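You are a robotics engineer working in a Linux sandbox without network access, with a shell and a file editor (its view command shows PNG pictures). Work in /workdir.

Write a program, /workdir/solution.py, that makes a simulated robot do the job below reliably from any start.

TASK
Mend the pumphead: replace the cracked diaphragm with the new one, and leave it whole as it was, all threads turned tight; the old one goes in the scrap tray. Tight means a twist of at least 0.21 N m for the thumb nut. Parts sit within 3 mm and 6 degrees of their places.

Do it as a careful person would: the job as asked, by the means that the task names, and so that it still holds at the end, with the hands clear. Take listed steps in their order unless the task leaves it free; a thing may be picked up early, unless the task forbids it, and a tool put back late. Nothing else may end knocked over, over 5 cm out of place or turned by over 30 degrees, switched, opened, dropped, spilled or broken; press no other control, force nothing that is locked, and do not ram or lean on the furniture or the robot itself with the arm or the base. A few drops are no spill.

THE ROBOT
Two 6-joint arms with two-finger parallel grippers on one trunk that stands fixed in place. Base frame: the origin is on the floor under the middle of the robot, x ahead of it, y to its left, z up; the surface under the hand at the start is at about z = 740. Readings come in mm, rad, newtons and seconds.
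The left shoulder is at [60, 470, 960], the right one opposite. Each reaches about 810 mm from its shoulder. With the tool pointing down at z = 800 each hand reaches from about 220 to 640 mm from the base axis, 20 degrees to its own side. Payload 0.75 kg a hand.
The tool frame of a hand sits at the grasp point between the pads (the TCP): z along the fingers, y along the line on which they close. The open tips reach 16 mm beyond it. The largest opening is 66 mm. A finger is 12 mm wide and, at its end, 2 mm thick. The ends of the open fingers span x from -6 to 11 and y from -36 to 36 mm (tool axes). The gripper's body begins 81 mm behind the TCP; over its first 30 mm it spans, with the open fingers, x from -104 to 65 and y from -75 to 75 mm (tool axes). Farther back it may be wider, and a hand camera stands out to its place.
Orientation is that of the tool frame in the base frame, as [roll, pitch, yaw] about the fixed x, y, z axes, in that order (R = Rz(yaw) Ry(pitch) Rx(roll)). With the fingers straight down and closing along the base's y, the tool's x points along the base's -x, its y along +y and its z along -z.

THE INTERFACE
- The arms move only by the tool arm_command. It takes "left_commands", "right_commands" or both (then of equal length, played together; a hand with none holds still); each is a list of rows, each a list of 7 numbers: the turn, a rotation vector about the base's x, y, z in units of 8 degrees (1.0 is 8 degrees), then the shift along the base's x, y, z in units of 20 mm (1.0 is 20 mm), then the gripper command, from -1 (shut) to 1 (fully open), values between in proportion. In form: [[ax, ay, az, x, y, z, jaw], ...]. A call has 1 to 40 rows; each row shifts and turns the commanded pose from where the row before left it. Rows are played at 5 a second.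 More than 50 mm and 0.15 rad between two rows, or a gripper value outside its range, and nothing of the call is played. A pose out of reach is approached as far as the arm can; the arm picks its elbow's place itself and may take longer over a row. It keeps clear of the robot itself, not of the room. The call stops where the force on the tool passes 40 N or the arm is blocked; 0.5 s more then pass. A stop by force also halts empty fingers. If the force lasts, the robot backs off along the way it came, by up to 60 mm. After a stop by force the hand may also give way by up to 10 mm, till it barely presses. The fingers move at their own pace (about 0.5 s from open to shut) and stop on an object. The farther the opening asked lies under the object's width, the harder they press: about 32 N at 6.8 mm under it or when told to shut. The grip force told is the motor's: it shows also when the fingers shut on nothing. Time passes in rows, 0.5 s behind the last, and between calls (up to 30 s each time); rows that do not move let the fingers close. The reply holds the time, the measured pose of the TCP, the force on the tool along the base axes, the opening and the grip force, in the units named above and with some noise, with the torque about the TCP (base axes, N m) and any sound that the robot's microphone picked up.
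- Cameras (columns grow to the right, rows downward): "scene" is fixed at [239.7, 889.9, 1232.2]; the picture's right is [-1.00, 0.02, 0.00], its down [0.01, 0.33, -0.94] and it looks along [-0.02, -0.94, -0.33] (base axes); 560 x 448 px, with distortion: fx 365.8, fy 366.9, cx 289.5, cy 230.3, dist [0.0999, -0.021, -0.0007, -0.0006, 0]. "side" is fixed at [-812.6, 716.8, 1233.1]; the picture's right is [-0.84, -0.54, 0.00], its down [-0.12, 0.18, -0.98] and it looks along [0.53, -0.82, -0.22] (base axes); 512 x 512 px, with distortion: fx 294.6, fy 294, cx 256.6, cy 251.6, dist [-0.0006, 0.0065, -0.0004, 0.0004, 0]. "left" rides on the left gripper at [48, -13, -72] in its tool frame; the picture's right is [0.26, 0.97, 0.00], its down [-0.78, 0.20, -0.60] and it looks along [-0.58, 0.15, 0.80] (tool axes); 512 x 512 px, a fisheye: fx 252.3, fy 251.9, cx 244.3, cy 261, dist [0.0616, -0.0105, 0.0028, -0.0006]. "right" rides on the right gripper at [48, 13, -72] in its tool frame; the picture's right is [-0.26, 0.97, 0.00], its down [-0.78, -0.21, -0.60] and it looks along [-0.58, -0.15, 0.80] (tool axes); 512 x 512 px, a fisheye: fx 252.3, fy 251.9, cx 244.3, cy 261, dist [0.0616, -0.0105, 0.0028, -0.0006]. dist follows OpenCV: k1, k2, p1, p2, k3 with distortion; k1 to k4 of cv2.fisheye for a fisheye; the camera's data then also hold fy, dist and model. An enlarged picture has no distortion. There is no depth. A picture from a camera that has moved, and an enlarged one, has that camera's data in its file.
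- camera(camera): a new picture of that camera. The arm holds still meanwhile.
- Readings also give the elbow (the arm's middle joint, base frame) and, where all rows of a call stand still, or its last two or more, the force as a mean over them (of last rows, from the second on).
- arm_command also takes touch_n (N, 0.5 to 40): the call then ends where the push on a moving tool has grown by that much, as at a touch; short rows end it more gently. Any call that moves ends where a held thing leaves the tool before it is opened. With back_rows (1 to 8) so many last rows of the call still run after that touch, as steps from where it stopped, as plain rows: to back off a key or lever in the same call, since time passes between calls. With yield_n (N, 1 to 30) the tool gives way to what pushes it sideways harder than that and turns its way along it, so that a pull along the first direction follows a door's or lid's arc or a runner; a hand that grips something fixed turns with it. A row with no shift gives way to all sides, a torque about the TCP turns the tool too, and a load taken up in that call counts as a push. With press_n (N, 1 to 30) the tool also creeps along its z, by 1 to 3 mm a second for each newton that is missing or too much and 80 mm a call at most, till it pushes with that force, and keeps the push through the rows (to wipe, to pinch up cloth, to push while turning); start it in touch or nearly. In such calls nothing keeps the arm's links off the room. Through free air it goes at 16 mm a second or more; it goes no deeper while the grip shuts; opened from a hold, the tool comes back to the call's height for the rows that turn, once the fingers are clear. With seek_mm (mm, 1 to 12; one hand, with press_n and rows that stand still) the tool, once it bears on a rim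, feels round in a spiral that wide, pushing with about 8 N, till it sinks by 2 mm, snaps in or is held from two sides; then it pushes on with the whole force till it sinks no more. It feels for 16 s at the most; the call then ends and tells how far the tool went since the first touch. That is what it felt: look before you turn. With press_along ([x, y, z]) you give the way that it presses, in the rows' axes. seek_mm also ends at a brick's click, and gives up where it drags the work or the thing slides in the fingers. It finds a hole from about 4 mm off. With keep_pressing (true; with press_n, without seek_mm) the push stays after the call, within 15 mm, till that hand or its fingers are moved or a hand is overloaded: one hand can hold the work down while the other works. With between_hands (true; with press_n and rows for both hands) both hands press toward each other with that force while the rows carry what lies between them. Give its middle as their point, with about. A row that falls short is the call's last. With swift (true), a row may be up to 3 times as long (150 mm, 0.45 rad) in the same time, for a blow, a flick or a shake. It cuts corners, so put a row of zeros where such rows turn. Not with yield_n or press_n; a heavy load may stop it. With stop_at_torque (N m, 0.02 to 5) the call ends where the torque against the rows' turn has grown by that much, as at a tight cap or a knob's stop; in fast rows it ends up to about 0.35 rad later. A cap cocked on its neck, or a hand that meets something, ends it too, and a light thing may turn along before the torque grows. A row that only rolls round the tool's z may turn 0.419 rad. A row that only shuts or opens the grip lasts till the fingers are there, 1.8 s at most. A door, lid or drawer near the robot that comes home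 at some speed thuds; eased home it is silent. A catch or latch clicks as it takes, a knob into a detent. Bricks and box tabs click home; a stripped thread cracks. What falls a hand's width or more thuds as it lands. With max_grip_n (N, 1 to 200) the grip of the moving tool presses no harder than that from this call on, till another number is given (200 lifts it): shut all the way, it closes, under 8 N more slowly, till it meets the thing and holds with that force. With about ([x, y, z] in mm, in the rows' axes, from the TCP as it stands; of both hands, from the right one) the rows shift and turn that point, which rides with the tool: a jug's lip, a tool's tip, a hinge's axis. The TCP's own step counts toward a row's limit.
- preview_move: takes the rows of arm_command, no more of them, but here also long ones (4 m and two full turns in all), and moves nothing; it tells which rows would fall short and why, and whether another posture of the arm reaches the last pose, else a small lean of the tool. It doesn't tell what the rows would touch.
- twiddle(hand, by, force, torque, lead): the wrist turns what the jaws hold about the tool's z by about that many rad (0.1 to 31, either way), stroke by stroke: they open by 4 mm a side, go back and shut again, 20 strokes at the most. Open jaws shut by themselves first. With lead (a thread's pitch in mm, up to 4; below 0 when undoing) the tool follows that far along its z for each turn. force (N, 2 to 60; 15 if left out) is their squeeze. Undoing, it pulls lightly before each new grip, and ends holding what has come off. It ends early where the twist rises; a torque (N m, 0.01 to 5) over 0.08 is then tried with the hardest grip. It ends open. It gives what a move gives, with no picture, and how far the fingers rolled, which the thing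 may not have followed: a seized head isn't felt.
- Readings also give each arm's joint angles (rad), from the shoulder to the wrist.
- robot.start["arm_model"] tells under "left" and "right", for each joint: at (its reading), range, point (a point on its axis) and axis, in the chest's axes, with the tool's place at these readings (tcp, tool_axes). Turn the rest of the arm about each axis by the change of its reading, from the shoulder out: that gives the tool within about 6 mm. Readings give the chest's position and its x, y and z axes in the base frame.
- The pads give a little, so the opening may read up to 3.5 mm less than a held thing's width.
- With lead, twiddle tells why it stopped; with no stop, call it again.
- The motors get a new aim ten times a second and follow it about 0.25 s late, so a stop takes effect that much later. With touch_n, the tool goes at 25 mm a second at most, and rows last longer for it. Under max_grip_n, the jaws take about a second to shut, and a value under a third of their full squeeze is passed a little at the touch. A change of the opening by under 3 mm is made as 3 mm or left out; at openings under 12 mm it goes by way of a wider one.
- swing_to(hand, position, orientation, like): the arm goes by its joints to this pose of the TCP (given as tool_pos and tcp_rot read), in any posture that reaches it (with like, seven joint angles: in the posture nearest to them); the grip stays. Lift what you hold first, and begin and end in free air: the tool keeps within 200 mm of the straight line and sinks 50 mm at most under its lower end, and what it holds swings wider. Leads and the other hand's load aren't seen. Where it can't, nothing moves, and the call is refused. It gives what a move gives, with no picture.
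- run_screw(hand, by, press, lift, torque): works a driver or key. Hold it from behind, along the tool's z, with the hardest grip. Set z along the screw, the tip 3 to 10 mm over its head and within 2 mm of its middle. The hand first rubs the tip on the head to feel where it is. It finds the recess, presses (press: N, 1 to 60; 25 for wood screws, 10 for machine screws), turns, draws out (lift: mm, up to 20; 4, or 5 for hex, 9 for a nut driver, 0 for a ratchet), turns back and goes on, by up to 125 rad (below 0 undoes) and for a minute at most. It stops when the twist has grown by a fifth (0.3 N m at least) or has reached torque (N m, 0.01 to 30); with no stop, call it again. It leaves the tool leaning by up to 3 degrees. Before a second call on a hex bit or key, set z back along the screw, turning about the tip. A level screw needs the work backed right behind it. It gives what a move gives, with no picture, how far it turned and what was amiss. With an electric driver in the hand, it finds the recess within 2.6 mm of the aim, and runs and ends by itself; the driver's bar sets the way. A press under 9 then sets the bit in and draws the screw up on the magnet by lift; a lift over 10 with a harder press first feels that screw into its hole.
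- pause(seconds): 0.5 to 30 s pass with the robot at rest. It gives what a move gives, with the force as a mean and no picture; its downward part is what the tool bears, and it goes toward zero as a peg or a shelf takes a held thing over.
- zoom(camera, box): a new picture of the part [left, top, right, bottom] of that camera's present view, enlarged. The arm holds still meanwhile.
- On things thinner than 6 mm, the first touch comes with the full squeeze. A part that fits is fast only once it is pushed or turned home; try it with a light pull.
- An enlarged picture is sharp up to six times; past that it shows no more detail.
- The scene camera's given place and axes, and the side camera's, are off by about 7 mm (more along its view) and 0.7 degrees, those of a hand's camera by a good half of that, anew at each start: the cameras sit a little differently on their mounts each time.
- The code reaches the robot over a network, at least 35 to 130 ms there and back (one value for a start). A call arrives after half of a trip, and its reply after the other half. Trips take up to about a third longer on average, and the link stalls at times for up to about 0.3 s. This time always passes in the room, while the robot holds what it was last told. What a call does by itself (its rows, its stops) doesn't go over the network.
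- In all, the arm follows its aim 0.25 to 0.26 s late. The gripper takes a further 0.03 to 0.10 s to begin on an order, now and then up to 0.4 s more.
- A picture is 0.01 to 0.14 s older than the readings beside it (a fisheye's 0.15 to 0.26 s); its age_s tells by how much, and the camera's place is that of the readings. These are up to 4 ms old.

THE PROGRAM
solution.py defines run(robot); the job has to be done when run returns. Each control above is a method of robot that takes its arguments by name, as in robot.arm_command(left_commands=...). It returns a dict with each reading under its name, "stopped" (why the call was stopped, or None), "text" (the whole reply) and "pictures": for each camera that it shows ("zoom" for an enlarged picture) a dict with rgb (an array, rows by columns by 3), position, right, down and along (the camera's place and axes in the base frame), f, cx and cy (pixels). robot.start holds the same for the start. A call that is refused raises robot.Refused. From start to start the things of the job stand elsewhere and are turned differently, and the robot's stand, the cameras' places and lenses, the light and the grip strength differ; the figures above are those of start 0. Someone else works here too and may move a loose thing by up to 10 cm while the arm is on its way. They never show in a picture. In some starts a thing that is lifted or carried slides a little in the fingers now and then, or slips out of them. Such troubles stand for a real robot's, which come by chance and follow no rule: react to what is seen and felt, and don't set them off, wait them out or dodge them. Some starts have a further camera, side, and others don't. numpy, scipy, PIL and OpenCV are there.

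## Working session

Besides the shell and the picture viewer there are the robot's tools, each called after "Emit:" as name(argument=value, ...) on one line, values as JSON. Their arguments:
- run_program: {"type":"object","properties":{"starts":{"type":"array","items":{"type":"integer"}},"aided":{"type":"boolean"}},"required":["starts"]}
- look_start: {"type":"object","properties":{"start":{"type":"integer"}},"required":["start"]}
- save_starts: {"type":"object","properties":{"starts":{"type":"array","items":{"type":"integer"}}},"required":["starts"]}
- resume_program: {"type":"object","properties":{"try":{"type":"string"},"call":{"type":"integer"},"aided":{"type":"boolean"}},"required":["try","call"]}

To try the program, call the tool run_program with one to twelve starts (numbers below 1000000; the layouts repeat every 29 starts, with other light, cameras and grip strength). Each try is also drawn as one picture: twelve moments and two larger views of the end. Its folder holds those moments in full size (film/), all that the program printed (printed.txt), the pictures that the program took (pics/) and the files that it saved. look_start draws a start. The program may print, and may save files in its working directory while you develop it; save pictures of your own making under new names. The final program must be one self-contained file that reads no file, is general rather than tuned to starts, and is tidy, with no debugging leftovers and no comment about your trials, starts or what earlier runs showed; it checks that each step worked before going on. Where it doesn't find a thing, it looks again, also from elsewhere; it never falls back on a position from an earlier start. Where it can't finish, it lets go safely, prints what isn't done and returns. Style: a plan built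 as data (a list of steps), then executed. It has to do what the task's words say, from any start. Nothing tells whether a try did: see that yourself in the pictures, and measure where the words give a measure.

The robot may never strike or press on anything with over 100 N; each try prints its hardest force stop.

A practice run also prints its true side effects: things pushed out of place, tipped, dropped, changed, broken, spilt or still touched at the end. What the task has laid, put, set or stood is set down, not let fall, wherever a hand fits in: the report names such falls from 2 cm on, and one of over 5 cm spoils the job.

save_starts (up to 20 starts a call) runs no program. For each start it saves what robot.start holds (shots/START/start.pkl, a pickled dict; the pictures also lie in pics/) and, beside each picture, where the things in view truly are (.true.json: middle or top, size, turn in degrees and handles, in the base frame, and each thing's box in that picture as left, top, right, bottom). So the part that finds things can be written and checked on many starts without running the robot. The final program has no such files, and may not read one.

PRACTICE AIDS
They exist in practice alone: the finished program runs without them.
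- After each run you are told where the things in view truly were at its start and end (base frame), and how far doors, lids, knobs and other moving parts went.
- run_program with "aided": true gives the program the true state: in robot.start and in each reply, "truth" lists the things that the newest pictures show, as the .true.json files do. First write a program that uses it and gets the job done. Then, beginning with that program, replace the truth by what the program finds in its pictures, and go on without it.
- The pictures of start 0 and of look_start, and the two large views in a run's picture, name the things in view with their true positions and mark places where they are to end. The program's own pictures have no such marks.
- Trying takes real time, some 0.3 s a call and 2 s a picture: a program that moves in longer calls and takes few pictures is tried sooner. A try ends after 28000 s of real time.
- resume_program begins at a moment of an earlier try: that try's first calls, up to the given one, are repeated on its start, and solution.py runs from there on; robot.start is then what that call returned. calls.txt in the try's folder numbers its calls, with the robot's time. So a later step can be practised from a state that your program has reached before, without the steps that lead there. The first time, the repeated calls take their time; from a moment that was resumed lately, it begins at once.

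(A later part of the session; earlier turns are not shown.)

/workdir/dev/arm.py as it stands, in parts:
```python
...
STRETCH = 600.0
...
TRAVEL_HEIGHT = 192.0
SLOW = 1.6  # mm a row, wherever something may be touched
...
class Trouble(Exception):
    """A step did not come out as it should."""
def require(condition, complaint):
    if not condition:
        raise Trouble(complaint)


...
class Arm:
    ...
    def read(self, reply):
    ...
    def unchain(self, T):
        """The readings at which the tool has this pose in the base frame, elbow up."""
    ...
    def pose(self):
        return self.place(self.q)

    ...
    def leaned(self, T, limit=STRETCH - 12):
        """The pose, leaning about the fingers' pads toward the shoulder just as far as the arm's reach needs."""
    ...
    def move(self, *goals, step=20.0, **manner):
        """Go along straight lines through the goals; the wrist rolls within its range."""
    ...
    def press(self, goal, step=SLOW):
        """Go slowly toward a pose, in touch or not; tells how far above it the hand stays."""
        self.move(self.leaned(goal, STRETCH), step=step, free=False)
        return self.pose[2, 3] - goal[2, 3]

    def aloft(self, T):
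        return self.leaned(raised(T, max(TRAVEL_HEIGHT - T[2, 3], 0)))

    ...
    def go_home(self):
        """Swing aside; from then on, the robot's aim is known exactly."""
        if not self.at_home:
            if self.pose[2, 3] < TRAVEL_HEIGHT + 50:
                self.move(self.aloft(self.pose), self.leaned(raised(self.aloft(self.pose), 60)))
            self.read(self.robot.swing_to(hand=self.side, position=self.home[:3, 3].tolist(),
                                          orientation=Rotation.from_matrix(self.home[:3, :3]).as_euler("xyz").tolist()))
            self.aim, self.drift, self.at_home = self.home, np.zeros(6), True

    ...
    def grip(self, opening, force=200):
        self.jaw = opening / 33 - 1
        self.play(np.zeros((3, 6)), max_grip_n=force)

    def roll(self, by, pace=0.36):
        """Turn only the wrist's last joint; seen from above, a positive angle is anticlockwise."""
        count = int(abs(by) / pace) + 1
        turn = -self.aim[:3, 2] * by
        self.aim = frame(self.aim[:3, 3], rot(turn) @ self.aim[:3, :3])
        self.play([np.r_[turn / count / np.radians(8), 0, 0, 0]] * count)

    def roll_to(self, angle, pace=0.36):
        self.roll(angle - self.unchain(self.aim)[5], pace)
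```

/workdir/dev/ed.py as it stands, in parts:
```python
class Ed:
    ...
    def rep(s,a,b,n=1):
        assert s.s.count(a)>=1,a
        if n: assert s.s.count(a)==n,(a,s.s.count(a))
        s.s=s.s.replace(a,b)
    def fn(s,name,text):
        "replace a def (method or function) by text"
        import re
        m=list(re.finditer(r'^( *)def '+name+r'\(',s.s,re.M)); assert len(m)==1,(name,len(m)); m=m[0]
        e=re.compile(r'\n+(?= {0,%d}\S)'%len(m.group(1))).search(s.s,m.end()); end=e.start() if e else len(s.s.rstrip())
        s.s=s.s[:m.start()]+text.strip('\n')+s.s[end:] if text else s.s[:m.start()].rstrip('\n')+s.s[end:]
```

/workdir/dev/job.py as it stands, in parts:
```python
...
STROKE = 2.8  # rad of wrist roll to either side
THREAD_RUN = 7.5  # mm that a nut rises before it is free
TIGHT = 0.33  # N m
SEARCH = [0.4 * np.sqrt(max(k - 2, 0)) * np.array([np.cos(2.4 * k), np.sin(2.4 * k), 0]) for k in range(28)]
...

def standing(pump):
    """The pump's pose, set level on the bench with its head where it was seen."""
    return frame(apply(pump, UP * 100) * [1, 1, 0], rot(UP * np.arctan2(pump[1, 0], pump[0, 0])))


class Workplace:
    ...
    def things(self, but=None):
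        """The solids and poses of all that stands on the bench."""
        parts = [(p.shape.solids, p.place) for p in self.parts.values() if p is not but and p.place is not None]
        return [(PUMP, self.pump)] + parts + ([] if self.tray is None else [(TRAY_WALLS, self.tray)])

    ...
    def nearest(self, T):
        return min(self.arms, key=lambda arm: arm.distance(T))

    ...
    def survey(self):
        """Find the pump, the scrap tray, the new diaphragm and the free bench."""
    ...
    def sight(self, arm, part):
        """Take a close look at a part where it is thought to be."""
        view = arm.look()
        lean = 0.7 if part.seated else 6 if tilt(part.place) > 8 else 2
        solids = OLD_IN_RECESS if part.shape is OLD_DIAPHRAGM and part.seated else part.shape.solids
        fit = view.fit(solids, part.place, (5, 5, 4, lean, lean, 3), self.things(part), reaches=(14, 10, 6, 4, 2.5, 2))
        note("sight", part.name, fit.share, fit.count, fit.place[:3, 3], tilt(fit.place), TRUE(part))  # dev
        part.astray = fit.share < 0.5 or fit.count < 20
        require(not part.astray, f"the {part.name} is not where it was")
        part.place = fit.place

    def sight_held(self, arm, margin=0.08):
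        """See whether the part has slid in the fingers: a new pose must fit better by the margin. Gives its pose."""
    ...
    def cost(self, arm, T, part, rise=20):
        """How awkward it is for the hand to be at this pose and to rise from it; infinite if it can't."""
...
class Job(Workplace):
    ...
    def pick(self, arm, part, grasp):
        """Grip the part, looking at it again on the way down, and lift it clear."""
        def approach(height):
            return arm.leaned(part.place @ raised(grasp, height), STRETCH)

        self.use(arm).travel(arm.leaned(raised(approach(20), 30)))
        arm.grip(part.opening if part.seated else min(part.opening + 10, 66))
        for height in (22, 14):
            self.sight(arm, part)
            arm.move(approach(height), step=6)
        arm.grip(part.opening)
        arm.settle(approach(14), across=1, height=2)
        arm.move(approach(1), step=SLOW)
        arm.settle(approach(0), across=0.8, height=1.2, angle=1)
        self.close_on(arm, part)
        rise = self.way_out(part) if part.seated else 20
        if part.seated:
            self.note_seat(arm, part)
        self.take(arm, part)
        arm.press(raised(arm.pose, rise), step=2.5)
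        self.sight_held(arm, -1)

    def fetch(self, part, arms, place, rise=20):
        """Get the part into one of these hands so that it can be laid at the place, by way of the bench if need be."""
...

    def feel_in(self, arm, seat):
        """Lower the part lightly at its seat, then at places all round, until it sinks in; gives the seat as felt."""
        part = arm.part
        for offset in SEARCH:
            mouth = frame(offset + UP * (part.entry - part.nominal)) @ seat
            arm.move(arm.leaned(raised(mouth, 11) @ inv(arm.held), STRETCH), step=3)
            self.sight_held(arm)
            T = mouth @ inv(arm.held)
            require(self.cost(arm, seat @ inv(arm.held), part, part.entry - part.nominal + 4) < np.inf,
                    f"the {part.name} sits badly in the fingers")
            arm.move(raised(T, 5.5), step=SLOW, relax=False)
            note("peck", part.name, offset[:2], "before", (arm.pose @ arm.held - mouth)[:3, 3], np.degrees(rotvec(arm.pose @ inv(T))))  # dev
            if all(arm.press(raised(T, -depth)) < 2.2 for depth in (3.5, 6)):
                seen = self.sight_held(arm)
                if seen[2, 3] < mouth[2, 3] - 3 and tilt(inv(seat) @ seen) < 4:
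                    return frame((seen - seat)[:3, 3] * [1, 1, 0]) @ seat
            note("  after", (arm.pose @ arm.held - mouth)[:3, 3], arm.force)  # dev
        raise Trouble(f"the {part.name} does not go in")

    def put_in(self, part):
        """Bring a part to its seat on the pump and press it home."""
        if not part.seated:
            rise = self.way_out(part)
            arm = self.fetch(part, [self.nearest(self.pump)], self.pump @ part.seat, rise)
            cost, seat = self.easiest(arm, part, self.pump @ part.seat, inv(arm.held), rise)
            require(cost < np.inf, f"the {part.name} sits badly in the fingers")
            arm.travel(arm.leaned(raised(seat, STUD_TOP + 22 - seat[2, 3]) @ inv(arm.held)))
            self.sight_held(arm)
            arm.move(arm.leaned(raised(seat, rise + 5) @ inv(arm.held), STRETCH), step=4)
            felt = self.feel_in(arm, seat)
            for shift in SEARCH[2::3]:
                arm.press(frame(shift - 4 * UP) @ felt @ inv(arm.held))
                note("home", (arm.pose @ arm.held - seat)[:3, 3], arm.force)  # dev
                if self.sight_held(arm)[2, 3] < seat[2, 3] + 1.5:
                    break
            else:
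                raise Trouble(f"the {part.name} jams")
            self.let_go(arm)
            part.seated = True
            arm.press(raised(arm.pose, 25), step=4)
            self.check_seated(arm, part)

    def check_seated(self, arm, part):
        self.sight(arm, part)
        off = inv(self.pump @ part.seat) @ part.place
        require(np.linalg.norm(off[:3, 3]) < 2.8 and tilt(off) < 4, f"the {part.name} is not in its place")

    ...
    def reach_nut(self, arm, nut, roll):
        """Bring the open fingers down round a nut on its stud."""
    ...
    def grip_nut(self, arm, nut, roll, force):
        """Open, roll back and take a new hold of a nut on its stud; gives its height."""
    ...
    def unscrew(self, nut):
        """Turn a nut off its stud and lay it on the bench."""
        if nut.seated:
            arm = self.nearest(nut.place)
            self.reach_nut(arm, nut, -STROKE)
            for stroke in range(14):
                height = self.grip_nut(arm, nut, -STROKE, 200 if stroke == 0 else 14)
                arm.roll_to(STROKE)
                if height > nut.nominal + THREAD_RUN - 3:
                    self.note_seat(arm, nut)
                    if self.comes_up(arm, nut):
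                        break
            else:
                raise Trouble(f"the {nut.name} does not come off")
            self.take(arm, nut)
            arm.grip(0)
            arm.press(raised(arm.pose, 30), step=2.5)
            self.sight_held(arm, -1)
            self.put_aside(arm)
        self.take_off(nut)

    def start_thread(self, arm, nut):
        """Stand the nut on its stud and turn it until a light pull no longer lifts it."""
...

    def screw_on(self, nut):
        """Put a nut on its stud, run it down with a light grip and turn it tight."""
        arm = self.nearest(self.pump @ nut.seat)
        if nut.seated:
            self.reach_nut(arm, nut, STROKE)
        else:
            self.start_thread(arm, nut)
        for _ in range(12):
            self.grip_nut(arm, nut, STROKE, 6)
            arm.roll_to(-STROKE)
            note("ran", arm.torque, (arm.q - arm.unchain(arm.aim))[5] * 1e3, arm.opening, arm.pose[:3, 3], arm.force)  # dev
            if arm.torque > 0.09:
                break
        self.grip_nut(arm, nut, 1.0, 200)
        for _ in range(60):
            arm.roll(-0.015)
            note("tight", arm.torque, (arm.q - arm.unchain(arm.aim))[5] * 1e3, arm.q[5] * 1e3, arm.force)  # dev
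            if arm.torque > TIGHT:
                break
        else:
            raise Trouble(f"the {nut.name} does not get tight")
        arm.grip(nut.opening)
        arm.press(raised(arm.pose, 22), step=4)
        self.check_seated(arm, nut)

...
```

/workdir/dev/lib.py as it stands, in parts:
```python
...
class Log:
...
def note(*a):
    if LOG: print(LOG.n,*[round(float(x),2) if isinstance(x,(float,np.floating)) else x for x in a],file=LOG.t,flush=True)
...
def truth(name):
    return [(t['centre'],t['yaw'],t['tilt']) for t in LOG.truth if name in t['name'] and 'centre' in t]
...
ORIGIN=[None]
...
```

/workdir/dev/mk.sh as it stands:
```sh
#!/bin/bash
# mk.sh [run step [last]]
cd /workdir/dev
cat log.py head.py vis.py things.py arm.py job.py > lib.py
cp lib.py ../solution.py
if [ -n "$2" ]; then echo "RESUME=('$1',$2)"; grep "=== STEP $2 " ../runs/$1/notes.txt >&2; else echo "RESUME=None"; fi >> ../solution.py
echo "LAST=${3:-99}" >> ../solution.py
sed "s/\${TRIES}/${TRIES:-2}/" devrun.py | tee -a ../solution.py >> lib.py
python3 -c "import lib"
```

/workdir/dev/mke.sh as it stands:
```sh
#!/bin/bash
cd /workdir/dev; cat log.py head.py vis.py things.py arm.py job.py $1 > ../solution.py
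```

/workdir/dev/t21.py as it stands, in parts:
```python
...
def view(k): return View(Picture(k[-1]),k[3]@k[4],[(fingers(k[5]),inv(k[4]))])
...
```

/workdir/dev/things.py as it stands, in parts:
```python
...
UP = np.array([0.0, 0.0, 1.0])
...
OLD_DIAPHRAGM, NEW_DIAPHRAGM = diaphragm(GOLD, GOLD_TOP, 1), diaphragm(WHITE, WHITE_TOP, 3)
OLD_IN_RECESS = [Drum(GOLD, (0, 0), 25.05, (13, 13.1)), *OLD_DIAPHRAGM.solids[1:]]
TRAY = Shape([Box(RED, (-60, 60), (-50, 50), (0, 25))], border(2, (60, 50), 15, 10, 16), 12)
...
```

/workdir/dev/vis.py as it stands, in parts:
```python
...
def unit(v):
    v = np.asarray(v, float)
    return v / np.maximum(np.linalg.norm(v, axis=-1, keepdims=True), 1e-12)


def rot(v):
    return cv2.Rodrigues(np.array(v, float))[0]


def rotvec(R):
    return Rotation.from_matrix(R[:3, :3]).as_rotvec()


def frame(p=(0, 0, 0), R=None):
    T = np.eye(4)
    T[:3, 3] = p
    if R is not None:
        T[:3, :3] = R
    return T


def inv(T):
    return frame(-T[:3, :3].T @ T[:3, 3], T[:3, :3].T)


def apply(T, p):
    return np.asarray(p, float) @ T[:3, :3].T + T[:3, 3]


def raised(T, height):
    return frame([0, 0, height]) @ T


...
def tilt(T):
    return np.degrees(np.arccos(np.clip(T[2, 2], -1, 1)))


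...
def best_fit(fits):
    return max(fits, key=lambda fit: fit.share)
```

View /tmp/m.png

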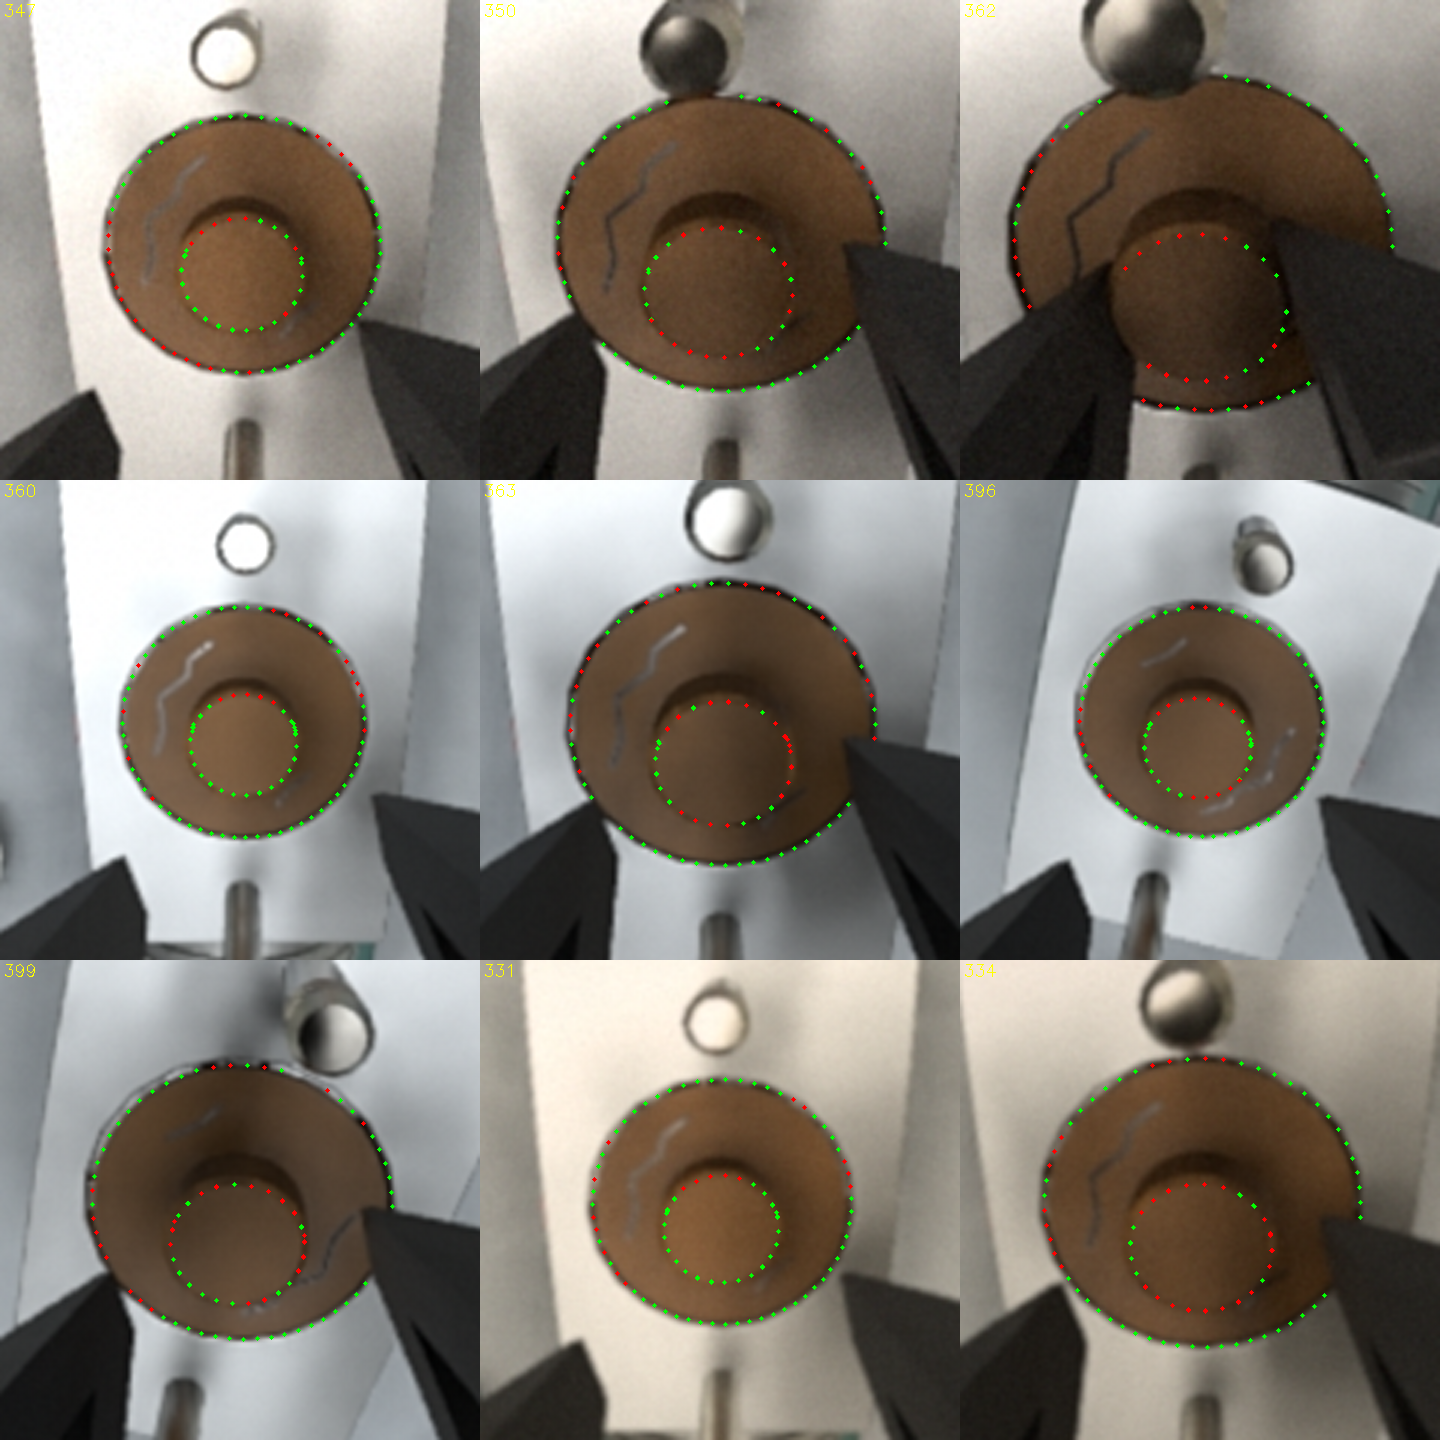

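```bash
cd /workdir/dev; cat ed.py; cat > /tmp/p.py <<'E'
import sys; sys.path.insert(0,'/workdir/dev')
from ed import Ed
with Ed('things.py') as e:
    e.rep("25.05, (13, 13.1)","24.7, (13, 13.1)")
with Ed('vis.py') as e:
    e.rep("key=lambda fit: fit.share)","key=lambda fit: fit.share ** 2 * fit.count)")
with Ed('arm.py') as e:
    e.rep("""            if self.pose[2, 3] < TRAVEL_HEIGHT + 50:
                self.move(self.aloft(self.pose), self.leaned(raised(self.aloft(self.pose), 60)))
""","""            if self.pose[2, 3] < TRAVEL_HEIGHT + 40:
                self.move(self.aloft(self.pose), self.aloft(self.pose, TRAVEL_HEIGHT + 60))
""")
    e.rep("""    def aloft(self, T):
        return self.leaned(raised(T, max(TRAVEL_HEIGHT - T[2, 3], 0)))""","""    def aloft(self, T, height=TRAVEL_HEIGHT):
        return self.leaned(raised(T, max(height - T[2, 3], 0)))""")
with Ed('job.py') as e:
    e.rep("""        fit = view.fit(solids, part.place, (5, 5, 4, lean, lean, 3), self.things(part), reaches=(14, 10, 6, 4, 2.5, 2))""",
"""        guess = level(part.place) if part.seated else part.place
        fit = view.fit(solids, guess, (5, 5, 4, lean, lean, 3), self.things(part), reaches=(14, 10, 6, 4, 2.5, 2))""")
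    e.rep("part.astray = fit.share < 0.5 or fit.count < 20","part.astray = fit.share < (0.33 if part.seated else 0.5) or fit.count < 20")
    e.rep('''def standing(pump):
    """The pump's pose, set level on the bench with its head where it was seen."""
    return frame(apply(pump, UP * 100) * [1, 1, 0], rot(UP * np.arctan2(pump[1, 0], pump[0, 0])))
''','''def level(T):
    return frame(T[:3, 3], rot(UP * np.arctan2(T[1, 0], T[0, 0])))


def standing(pump):
    """The pump's pose, set level on the bench with its head where it was seen."""
    return frame(apply(pump, UP * 100) * [1, 1, 0], level(pump)[:3, :3])
''')
    e.rep("""        arm.press(raised(arm.pose, rise), step=2.5)
        self.sight_held(arm, -1)

    def fetch""","""        self.draw_up(arm, rise)

    def draw_up(self, arm, rise):
        \"\"\"Lift the part in short pulls; wherever it binds, ease it back and try beside that.\"\"\"
        top = raised(arm.pose, rise + 2)
        for offset in SEARCH[2:]:
            while arm.press(frame(offset) @ raised(top, min((arm.pose - top)[2, 3] + 14, 0)), step=2.5) < 8:
                if (top - arm.pose)[2, 3] < 8:
                    self.sight_held(arm, -1)
                    return
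            note("binds", (top - arm.pose)[:3, 3], arm.force)  # dev
            arm.press(raised(arm.pose, -3))
        raise Trouble(f"the {arm.part.name} does not come up")

    def fetch""")
    e.rep("""            arm.press(raised(arm.pose, 30), step=2.5)
            self.sight_held(arm, -1)
""","""            self.draw_up(arm, 25)
""")
    e.fn('feel_in','''    def feel_in(self, arm, seat):
        """Lower the part to its seat in short steps; wherever it catches, lift it a little and try beside that."""
        def holding_at(height):
            return frame(centre + SEARCH[misses] + UP * height) @ seat @ inv(arm.held)

        part, misses = arm.part, 0
        centre = 0.4 * unit((arm.shoulder - seat[:3, 3]) * [1, 1, 0])
        mouth = caught = deepest = part.entry - part.nominal
        while misses < len(SEARCH):
            if caught > mouth - 9:
                caught = mouth
                arm.move(arm.leaned(holding_at(mouth + 11), STRETCH), step=3, free=not misses)
                self.sight_held(arm)
                require(self.cost(arm, holding_at(0), part, mouth + 4) < np.inf, f"the {part.name} sits badly in the fingers")
                arm.move(holding_at(mouth + 5.5), step=SLOW, relax=False)
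            else:
                arm.press(holding_at(caught + 4))
            note("peck", part.name, misses, "before", (arm.pose @ arm.held - seat)[:3, 3], np.degrees(rotvec(arm.pose @ inv(holding_at(0)))))  # dev
            for depth in (3.5, *range(6, 60, 5)):
                if arm.press(holding_at(max(caught - depth, -4.5))) > min(0.63 * depth, 3.3) or depth > caught + 4.5:
                    break
            seen = inv(seat) @ self.sight_held(arm)
            note("  after", depth, (arm.pose @ arm.held - seat)[:3, 3], arm.force)  # dev
            caught = seen[2, 3]
            if caught < 1.5 and tilt(seen) < 4:
                return
            if caught < deepest - 5:
                centre, deepest, misses = centre + SEARCH[misses], caught, 0
            misses += 1
        raise Trouble(f"the {part.name} does not go in")
''')
    e.rep("""            felt = self.feel_in(arm, seat)
            for shift in SEARCH[2::3]:
                arm.press(frame(shift - 4 * UP) @ felt @ inv(arm.held))
                note("home", (arm.pose @ arm.held - seat)[:3, 3], arm.force)  # dev
                if self.sight_held(arm)[2, 3] < seat[2, 3] + 1.5:
                    break
            else:
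                raise Trouble(f"the {part.name} jams")
""","""            self.feel_in(arm, seat)
""")
E
python3 /tmp/p.py
cat > e10.py <<'E'
def run(robot):
    robot=Log(robot); ORIGIN[0]=np.r_[truth('head cover')[0][0][:2],740]
    job=Job(robot); job.survey()
    def yaw(nut):
        return [y for c,y,t in truth('nut') if abs(c[1]-ORIGIN[0][1]-nut.seat[1,3])<10]
    def sweep(arm,nut,d,n,lim,tag):
        out=[]
        for k in range(n):
            arm.roll(d); arm.read(robot.pause(seconds=0.5)); out.append(f"{arm.torque:.2f}/{(arm.q-arm.unchain(arm.aim))[5]*1e3:.0f}/{np.degrees(arm.q[5]):.1f}/{yaw(nut)[0]:.0f}")
            if abs(arm.torque)>lim: break
        note('SWEEP',tag,' '.join(out))
    for name in ('outlet nut','inlet nut'):
        nut=job.parts[name]; arm=job.nearest(nut.place); job.reach_nut(arm,nut,0); job.grip_nut(arm,nut,0,200)
        if name=='inlet nut': sweep(arm,nut,-.012,12,.45,'orig tighten')
        sweep(arm,nut,.012,16,9,'orig undo'); sweep(arm,nut,.3,4,9,'run up'); sweep(arm,nut,-.25,4,.15,'run down'); sweep(arm,nut,-.02,120,.34,'tighten')
        sweep(arm,nut,.012,16,9,'undo'); sweep(arm,nut,.3,2,9,'run up')
        job.grip_nut(arm,nut,2,6); arm.roll_to(-2); note('SWEEP light',arm.torque,yaw(nut)); sweep(arm,nut,-.05,6,9,'light slip')
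        job.grip_nut(arm,nut,0,200); sweep(arm,nut,.012,12,9,'undo after light'); sweep(arm,nut,-.015,45,.9,'hard')
        sweep(arm,nut,.015,22,9,'undo')
        arm.grip(nut.opening); arm.press(raised(arm.pose,30))
E
./mke.sh e10.py
```

```text
class Ed:
    def __init__(s,f): s.f=f; s.s=open(f).read()
    def __enter__(s): return s
    def __exit__(s,t,*a):
        if t is None: open(s.f,'w').write(s.s)
    def rep(s,a,b,n=1):
        assert s.s.count(a)>=1,a
        if n: assert s.s.count(a)==n,(a,s.s.count(a))
        s.s=s.s.replace(a,b)
    def fn(s,name,text):
        "replace a def (method or function) by text"
        import re
        m=list(re.finditer(r'^( *)def '+name+r'\(',s.s,re.M)); assert len(m)==1,(name,len(m)); m=m[0]
        e=re.compile(r'\n+(?= {0,%d}\S)'%len(m.group(1))).search(s.s,m.end()); end=e.start() if e else len(s.s.rstrip())
        s.s=s.s[:m.start()]+text.strip('\n')+s.s[end:] if text else s.s[:m.start()].rstrip('\n')+s.s[end:]
```

Emit:
run_program(starts=[13], aided=true)

```text
start 13: the program ran to its end; ended at 766 s after 747 calls; force stops 0; side effects: none; picture: runs/021_start13/film.png
truly, at the start (base frame, mm): new diaphragm middle [277.0, 58.0, 752.0], turned -46.0 degrees; valve plate middle [382.0, -30.0, 844.0], turned -90.0 degrees; head cover middle [382.0, -30.0, 862.0], turned -90.0 degrees; thumb nut middle [382.0, 9.0, 878.0], turned -90.0 degrees; thumb nut middle [382.0, -69.0, 878.0], turned -90.0 degrees; scrap tray top [392.0, -265.0, 744.0], turned 90.0 degrees; scrap tray middle [392.0, -265.0, 752.0], turned -90.0 degrees; spare pump middle [382.0, -70.0, 810.0], turned -90.0 degrees; spares block middle [382.0, 140.0, 748.0], turned -90.0 degrees; cold pack middle [352.0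, -440.0, 748.0], turned -95.0 degrees; sample case middle [462.0, -440.0, 749.0], turned -86.0 degrees; blue lead middle [309.0, 323.0, 743.0]; blue plug middle [403.0, 299.0, 746.0], turned 90.0 degrees; brown mailer left inner wall middle [369.0, -556.0, 741.0], turned to 0.0 degrees (shut 90.0, open 0.0); blue plug middle [403.0, 346.0, 746.0], turned 90.0 degrees; leaflet middle [635.0, 22.0, 873.0], turned -97.0 degrees
truly, at the end (base frame, mm): new diaphragm middle [277.0, 58.0, 752.0], turned -46.0 degrees; valve plate middle [382.0, -30.0, 844.0], turned -90.0 degrees; head cover middle [382.0, -30.0, 862.0], turned -90.0 degrees; thumb nut middle [382.0, 9.0, 878.0], turned -104.0 degrees; thumb nut middle [382.0, -69.0, 878.0], turned -101.0 degrees; scrap tray top [392.0, -265.0, 744.0], turned 90.0 degrees; spare pump middle [382.0, -70.0, 810.0], turned -90.0 degrees; spares block middle [382.0, 140.0, 748.0], turned -90.0 degrees; leaflet middle [635.0, 22.0, 873.0], turned -97.0 degrees; cold pack middle [352.0, -440.0, 748.0], turned -95.0 degrees; sample case middle [462.0, -440.0, 749.0], turned -86.0 degrees; scrap tray middle [392.0, -265.0, 752.0], turned -90.0 degrees; brown mailer left inner wall middle [369.0, -556.0, 741.0], turned to 0.0 degrees (shut 90.0, open 0.0); blue plug middle [403.0, 299.0, 746.0], turned 90.0 degrees; brown mailer left wall top middle [369.0, -590.0, 741.0], turned to 0.0 degrees (shut 90.0, open 0.0); brown mailer left outer wall middle [369.0, -625.0, 741.0], turned to -0.0 degrees (shut 90.0, open 0.0)
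truly, parts that move: brown mailer left inner wall turns from 90 (shut) to 0 (open) degrees: 0 at the start, 0 to 0 on the way, 0 at the end; brown mailer left wall top turns from 90 (shut) to 0 (open) degrees: 0 at the start, 0 to 0 on the way, 0 at the end; brown mailer left outer wall turns from 90 (shut) to 0 (open) degrees: -0 at the start, -0 to -0 on the way, -0 at the end; brown mailer left front ear turns from 90 (shut) to 0 (open) degrees: -0 at the start, -0 to -0 on the way, -0 at the end
```

```bash
cd /workdir/dev; grep -E "SWEEP|>>" ../runs/021_start13/notes.txt
```

```text
106 SWEEP orig undo -0.09/-11/0.1/-90 -0.13/-21/0.2/-90 -0.21/-19/1.0/-89 -0.17/-26/1.2/-89 -0.19/-26/1.9/-88 -0.13/-20/3.0/-87 -0.17/-22/3.6/-86 -0.15/-13/4.7/-85 -0.15/-8/5.7/-84 -0.12/-18/5.8/-84 -0.12/-15/6.7/-83 -0.09/-15/7.4/-82 -0.08/-10/8.3/-82 -0.08/-10/9.0/-81 -0.04/-9/9.8/-80 -0.11/-13/10.2/-79
114 SWEEP run up 0.03/-7/27.8/-62 -0.03/-11/44.8/-45 -0.04/-9/62.0/-28 -0.05/-7/79.3/-10
122 SWEEP run down 0.01/2/65.5/-24 0.05/9/51.6/-38 0.01/9/37.3/-52 0.01/11/23.1/-66
184 SWEEP tighten 0.02/6/21.7/-67 0.03/10/20.8/-68 0.04/8/19.5/-70 0.04/12/18.6/-70 0.03/11/17.4/-72 0.02/9/16.1/-73 0.09/10/15.0/-74 0.05/8/13.7/-75 0.05/6/12.5/-76 0.06/4/11.2/-77 0.05/11/10.5/-78 0.06/10/9.3/-79 0.11/12/8.2/-80 0.11/14/7.2/-81 0.09/11/5.9/-82 0.14/17/5.1/-83 0.12/14/3.8/-84 0.15/22/3.1/-85 0.15/21/1.9/-86 0.19/29/1.2/-86 0.17/25/-0.2/-87 0.19/29/-1.1/-88 0.21/28/-2.3/-89 0.22/28/-3.4/-89 0.22/34/-4.3/-90 0.25/30/-5.6/-91 0.28/30/-6.8/-92 0.25/27/-8.1/-93 0.27/42/-8.4/-93 0.30/32/-10.1/-94 0.36/41/-10.7/-94
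216 SWEEP undo 0.20/26/-10.9/-95 0.12/14/-10.9/-95 0.09/2/-10.9/-95 -0.04/-7/-10.7/-95 -0.11/-19/-10.7/-95 -0.18/-29/-10.6/-94 -0.19/-26/-9.8/-94 -0.23/-34/-9.5/-94 -0.28/-36/-8.9/-94 -0.20/-29/-7.8/-93 -0.26/-27/-7.0/-92 -0.23/-32/-6.6/-92 -0.27/-31/-5.9/-91 -0.18/-24/-4.8/-90 -0.19/-26/-4.2/-90 -0.16/-25/-3.5/-89
220 SWEEP run up -0.03/-8/14.7/-71 -0.04/-4/32.1/-53
227 SWEEP light 0.07 [-93.0]
239 SWEEP light slip 0.07/13/-116.7/-93 0.03/11/-119.7/-93 0.01/7/-122.7/-93 0.01/5/-125.7/-93 0.09/17/-127.9/-93 0.10/17/-130.8/-93
269 SWEEP undo after light -0.08/-13/-0.0/-93 -0.21/-19/0.3/-93 -0.16/-29/0.4/-92 -0.22/-34/0.8/-92 -0.19/-28/1.9/-91 -0.20/-33/2.2/-91 -0.19/-26/3.3/-90 -0.19/-22/4.3/-89 -0.17/-20/5.1/-88 -0.15/-17/6.0/-87 -0.16/-24/6.2/-87 -0.16/-21/7.1/-86
359 SWEEP hard -0.04/-4/7.2/-86 0.08/9/7.1/-86 0.04/6/6.0/-86 0.07/12/5.5/-86 0.12/20/5.1/-86 0.09/12/3.8/-86 0.09/9/2.8/-86 0.16/19/2.5/-86 0.13/17/1.5/-87 0.20/21/0.9/-87 0.18/19/-0.1/-88 0.21/24/-0.6/-88 0.16/22/-1.6/-88 0.22/26/-2.3/-89 0.20/24/-3.2/-90 0.23/32/-3.6/-90 0.24/30/-4.6/-91 0.27/35/-5.2/-91 0.18/25/-6.6/-91 0.29/31/-7.1/-92 0.30/38/-7.6/-92 0.31/37/-8.5/-93 0.34/37/-9.4/-94 0.30/37/-10.2/-94 0.33/38/-11.0/-95 0.36/44/-11.5/-95 0.34/40/-12.6/-96 0.33/46/-13.1/-96 0.37/45/-14.1/-97 0.41/43/-15.0/-98 0.43/47/-15.7/-98 0.47/49/-16.4/-98 0.46/54/-17.0/-99 0.43/48/-18.2/-99 0.46/54/-18.7/-100 0.46/58/-19.3/-100 0.48/62/-20.0/-101 0.43/52/-21.4/-101 0.51/53/-22.2/-101 0.50/58/-22.8/-102 0.47/49/-24.1/-102 0.47/51/-24.9/-103 0.49/56/-25.5/-103 0.50/59/-26.2/-103 0.49/59/-27.0/-104
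403 SWEEP undo 0.33/40/-27.3/-104 0.21/25/-27.3/-104 0.10/10/-27.3/-104 -0.01/-3/-27.1/-104 -0.08/-12/-26.8/-104 -0.10/-12/-25.9/-104 -0.16/-16/-25.3/-104 -0.12/-19/-24.6/-104 -0.13/-15/-23.5/-104 -0.14/-22/-23.0/-104 -0.20/-20/-22.1/-104 -0.21/-26/-21.5/-104 -0.19/-26/-20.7/-103 -0.19/-27/-19.9/-103 -0.22/-36/-19.6/-103 -0.27/-31/-18.4/-103 -0.30/-36/-17.8/-103 -0.29/-36/-17.0/-102 -0.30/-35/-16.1/-102 -0.29/-40/-15.5/-102 -0.34/-46/-15.0/-101 -0.37/-41/-13.8/-101
448 SWEEP orig tighten 0.17/19/0.3/-90 0.21/24/-0.1/-90 0.18/22/-0.9/-91 0.20/23/-1.6/-92 0.23/26/-2.1/-92 0.21/30/-2.6/-93 0.25/31/-3.2/-93 0.28/28/-4.0/-94 0.27/35/-4.3/-94 0.28/33/-5.1/-95 0.31/40/-5.4/-95 0.31/40/-6.1/-96
480 SWEEP orig undo 0.21/24/-6.3/-96 0.11/12/-6.4/-96 0.05/-0/-6.4/-96 -0.04/-10/-6.2/-96 -0.06/-15/-5.8/-96 -0.09/-10/-4.8/-96 -0.13/-15/-4.4/-96 -0.09/-10/-3.5/-96 -0.10/-16/-3.1/-96 -0.11/-16/-2.4/-96 -0.18/-19/-1.9/-96 -0.12/-19/-1.2/-96 -0.13/-22/-0.7/-96 -0.12/-17/0.3/-96 -0.13/-21/0.7/-96 -0.20/-18/1.5/-95
488 SWEEP run up -0.06/-1/19.7/-79 -0.01/-5/36.7/-62 -0.00/-5/53.9/-45 -0.07/-9/70.9/-28
496 SWEEP run down -0.04/6/57.4/-42 0.02/5/43.0/-56 0.05/7/28.8/-70 0.06/12/14.8/-84
522 SWEEP tighten 0.07/9/13.4/-86 0.13/13/12.5/-86 0.10/16/11.5/-87 0.14/21/10.7/-88 0.13/23/9.6/-89 0.17/24/8.6/-90 0.19/27/7.6/-91 0.20/26/6.4/-92 0.18/32/5.6/-93 0.27/33/4.5/-94 0.27/32/3.3/-95 0.32/37/2.5/-96 0.35/44/1.7/-96
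554 SWEEP undo 0.25/27/1.4/-97 0.19/13/1.3/-97 -0.05/3/1.4/-97 -0.03/-9/1.4/-97 -0.14/-19/1.5/-97 -0.21/-28/1.7/-96 -0.24/-29/2.3/-96 -0.16/-20/3.5/-96 -0.17/-29/3.7/-96 -0.26/-30/4.3/-96 -0.27/-28/5.1/-95 -0.27/-31/5.7/-95 -0.24/-28/6.5/-94 -0.21/-29/7.1/-94 -0.21/-24/8.1/-93 -0.22/-26/8.7/-92
558 SWEEP run up -0.06/-7/26.9/-74 -0.02/-5/44.3/-57
567 SWEEP light 0.08 [-96.0]
579 SWEEP light slip 0.03/19/-116.4/-96 0.13/22/-119.1/-96 0.12/24/-121.8/-96 0.16/26/-124.5/-96 0.15/25/-127.5/-96 0.17/23/-130.5/-96
611 SWEEP undo after light 0.09/-0/0.6/-96 -0.06/-8/0.8/-96 -0.10/-15/1.1/-96 -0.14/-16/1.7/-96 -0.11/-18/2.3/-96 -0.19/-23/2.7/-96 -0.19/-21/3.5/-96 -0.21/-23/4.1/-96 -0.19/-24/4.7/-95 -0.23/-27/5.2/-95 -0.22/-31/5.6/-95 -0.25/-25/6.7/-94
701 SWEEP hard -0.05/-8/6.8/-94 -0.02/7/6.8/-94 0.14/20/6.7/-94 0.28/31/6.5/-94 0.28/33/5.7/-95 0.35/41/5.3/-95 0.31/40/4.4/-96 0.33/41/3.6/-96 0.36/47/3.1/-97 0.42/45/2.1/-97 0.37/45/1.2/-98 0.40/51/0.7/-98 0.40/52/-0.0/-99 0.41/51/-1.0/-99 0.43/55/-1.6/-100 0.40/47/-2.9/-100 0.49/54/-3.4/-100 0.49/55/-4.2/-101 0.49/57/-4.9/-101 0.53/59/-5.7/-102 0.46/54/-6.8/-102 0.49/55/-7.6/-103 0.51/54/-8.5/-103 0.49/56/-9.3/-103 0.44/52/-10.4/-104 0.46/52/-11.2/-104 0.45/50/-12.2/-104 0.45/59/-12.6/-105 0.38/51/-13.8/-105 0.44/59/-14.3/-106 0.42/50/-15.6/-106 0.45/56/-16.2/-106 0.49/56/-17.0/-107 0.43/53/-18.0/-107 0.50/52/-19.0/-107 0.45/54/-19.7/-108 0.44/51/-20.7/-108 0.45/56/-21.3/-108 0.19/21/-24.2/-109 0.24/27/-24.7/-109 0.22/31/-25.3/-109 0.18/25/-26.5/-109 0.18/22/-27.5/-109 0.23/29/-28.0/-109 0.21/29/-28.9/-109
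745 SWEEP undo 0.12/13/-28.9/-109 0.04/-1/-28.9/-109 -0.04/-15/-28.8/-109 -0.17/-19/-28.2/-109 -0.16/-25/-27.7/-109 -0.22/-28/-27.0/-108 -0.26/-32/-26.4/-108 -0.33/-32/-25.5/-108 -0.32/-33/-24.7/-108 -0.27/-37/-24.1/-107 -0.33/-42/-23.5/-107 -0.25/-29/-21.9/-107 -0.29/-31/-21.2/-107 -0.29/-30/-20.2/-106 -0.22/-20/-18.8/-106 -0.26/-27/-18.4/-106 -0.30/-36/-18.0/-106 -0.25/-33/-17.0/-105 -0.25/-30/-15.9/-105 -0.34/-36/-15.4/-105 -0.32/-43/-15.0/-105 -0.35/-41/-14.0/-104
```

```bash
cd /workdir/dev; cat > /tmp/p.py <<'E'
import sys; sys.path.insert(0,'/workdir/dev')
from ed import Ed
with Ed('job.py') as e:
    e.rep("TIGHT = 0.33  # N m","TIGHT = 0.33  # N m as read: the 0.21 asked for, the wrist's own friction and a margin")
    e.fn('screw_on','''    def tighten(self, arm, nut):
        """Turn the nut by small steps with the hardest grip; tells whether it got tight."""
        self.grip_nut(arm, nut, 1.0, 200)
        torques = []
        for step in range(40):
            arm.roll(-0.015)
            torques.append(arm.torque)
            twist_held = sum(torques[-3:]) / 3
            if twist_held > TIGHT or (step > 7 and twist_held < 0.1):
                break
        note("tight", np.array(torques), (arm.q - arm.unchain(arm.aim))[5] * 1e3)  # dev
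        return twist_held > TIGHT or np.median(torques[-20:]) > TIGHT - 0.06

    def screw_on(self, nut):
        """Put a nut on its stud, run it down with a light grip and turn it tight."""
        arm = self.nearest(self.pump @ nut.seat)
        if nut.seated:
            self.reach_nut(arm, nut, STROKE)
        else:
            self.start_thread(arm, nut)
        for _ in range(13):
            height = self.grip_nut(arm, nut, STROKE, 6) - nut.nominal
            arm.roll_to(-STROKE)
            note("ran", height, arm.torque, (arm.q - arm.unchain(arm.aim))[5] * 1e3)  # dev
            if (height < 1 or (height < 3 and arm.torque > 0.08)) and self.tighten(arm, nut):
                break
        else:
            raise Trouble(f"the {nut.name} does not get tight")
        arm.grip(nut.opening)
        arm.press(raised(arm.pose, 22), step=4)
        self.check_seated(arm, nut)
''')
E
python3 /tmp/p.py; TRIES=3 ./mk.sh
```

```text
(no output)
```

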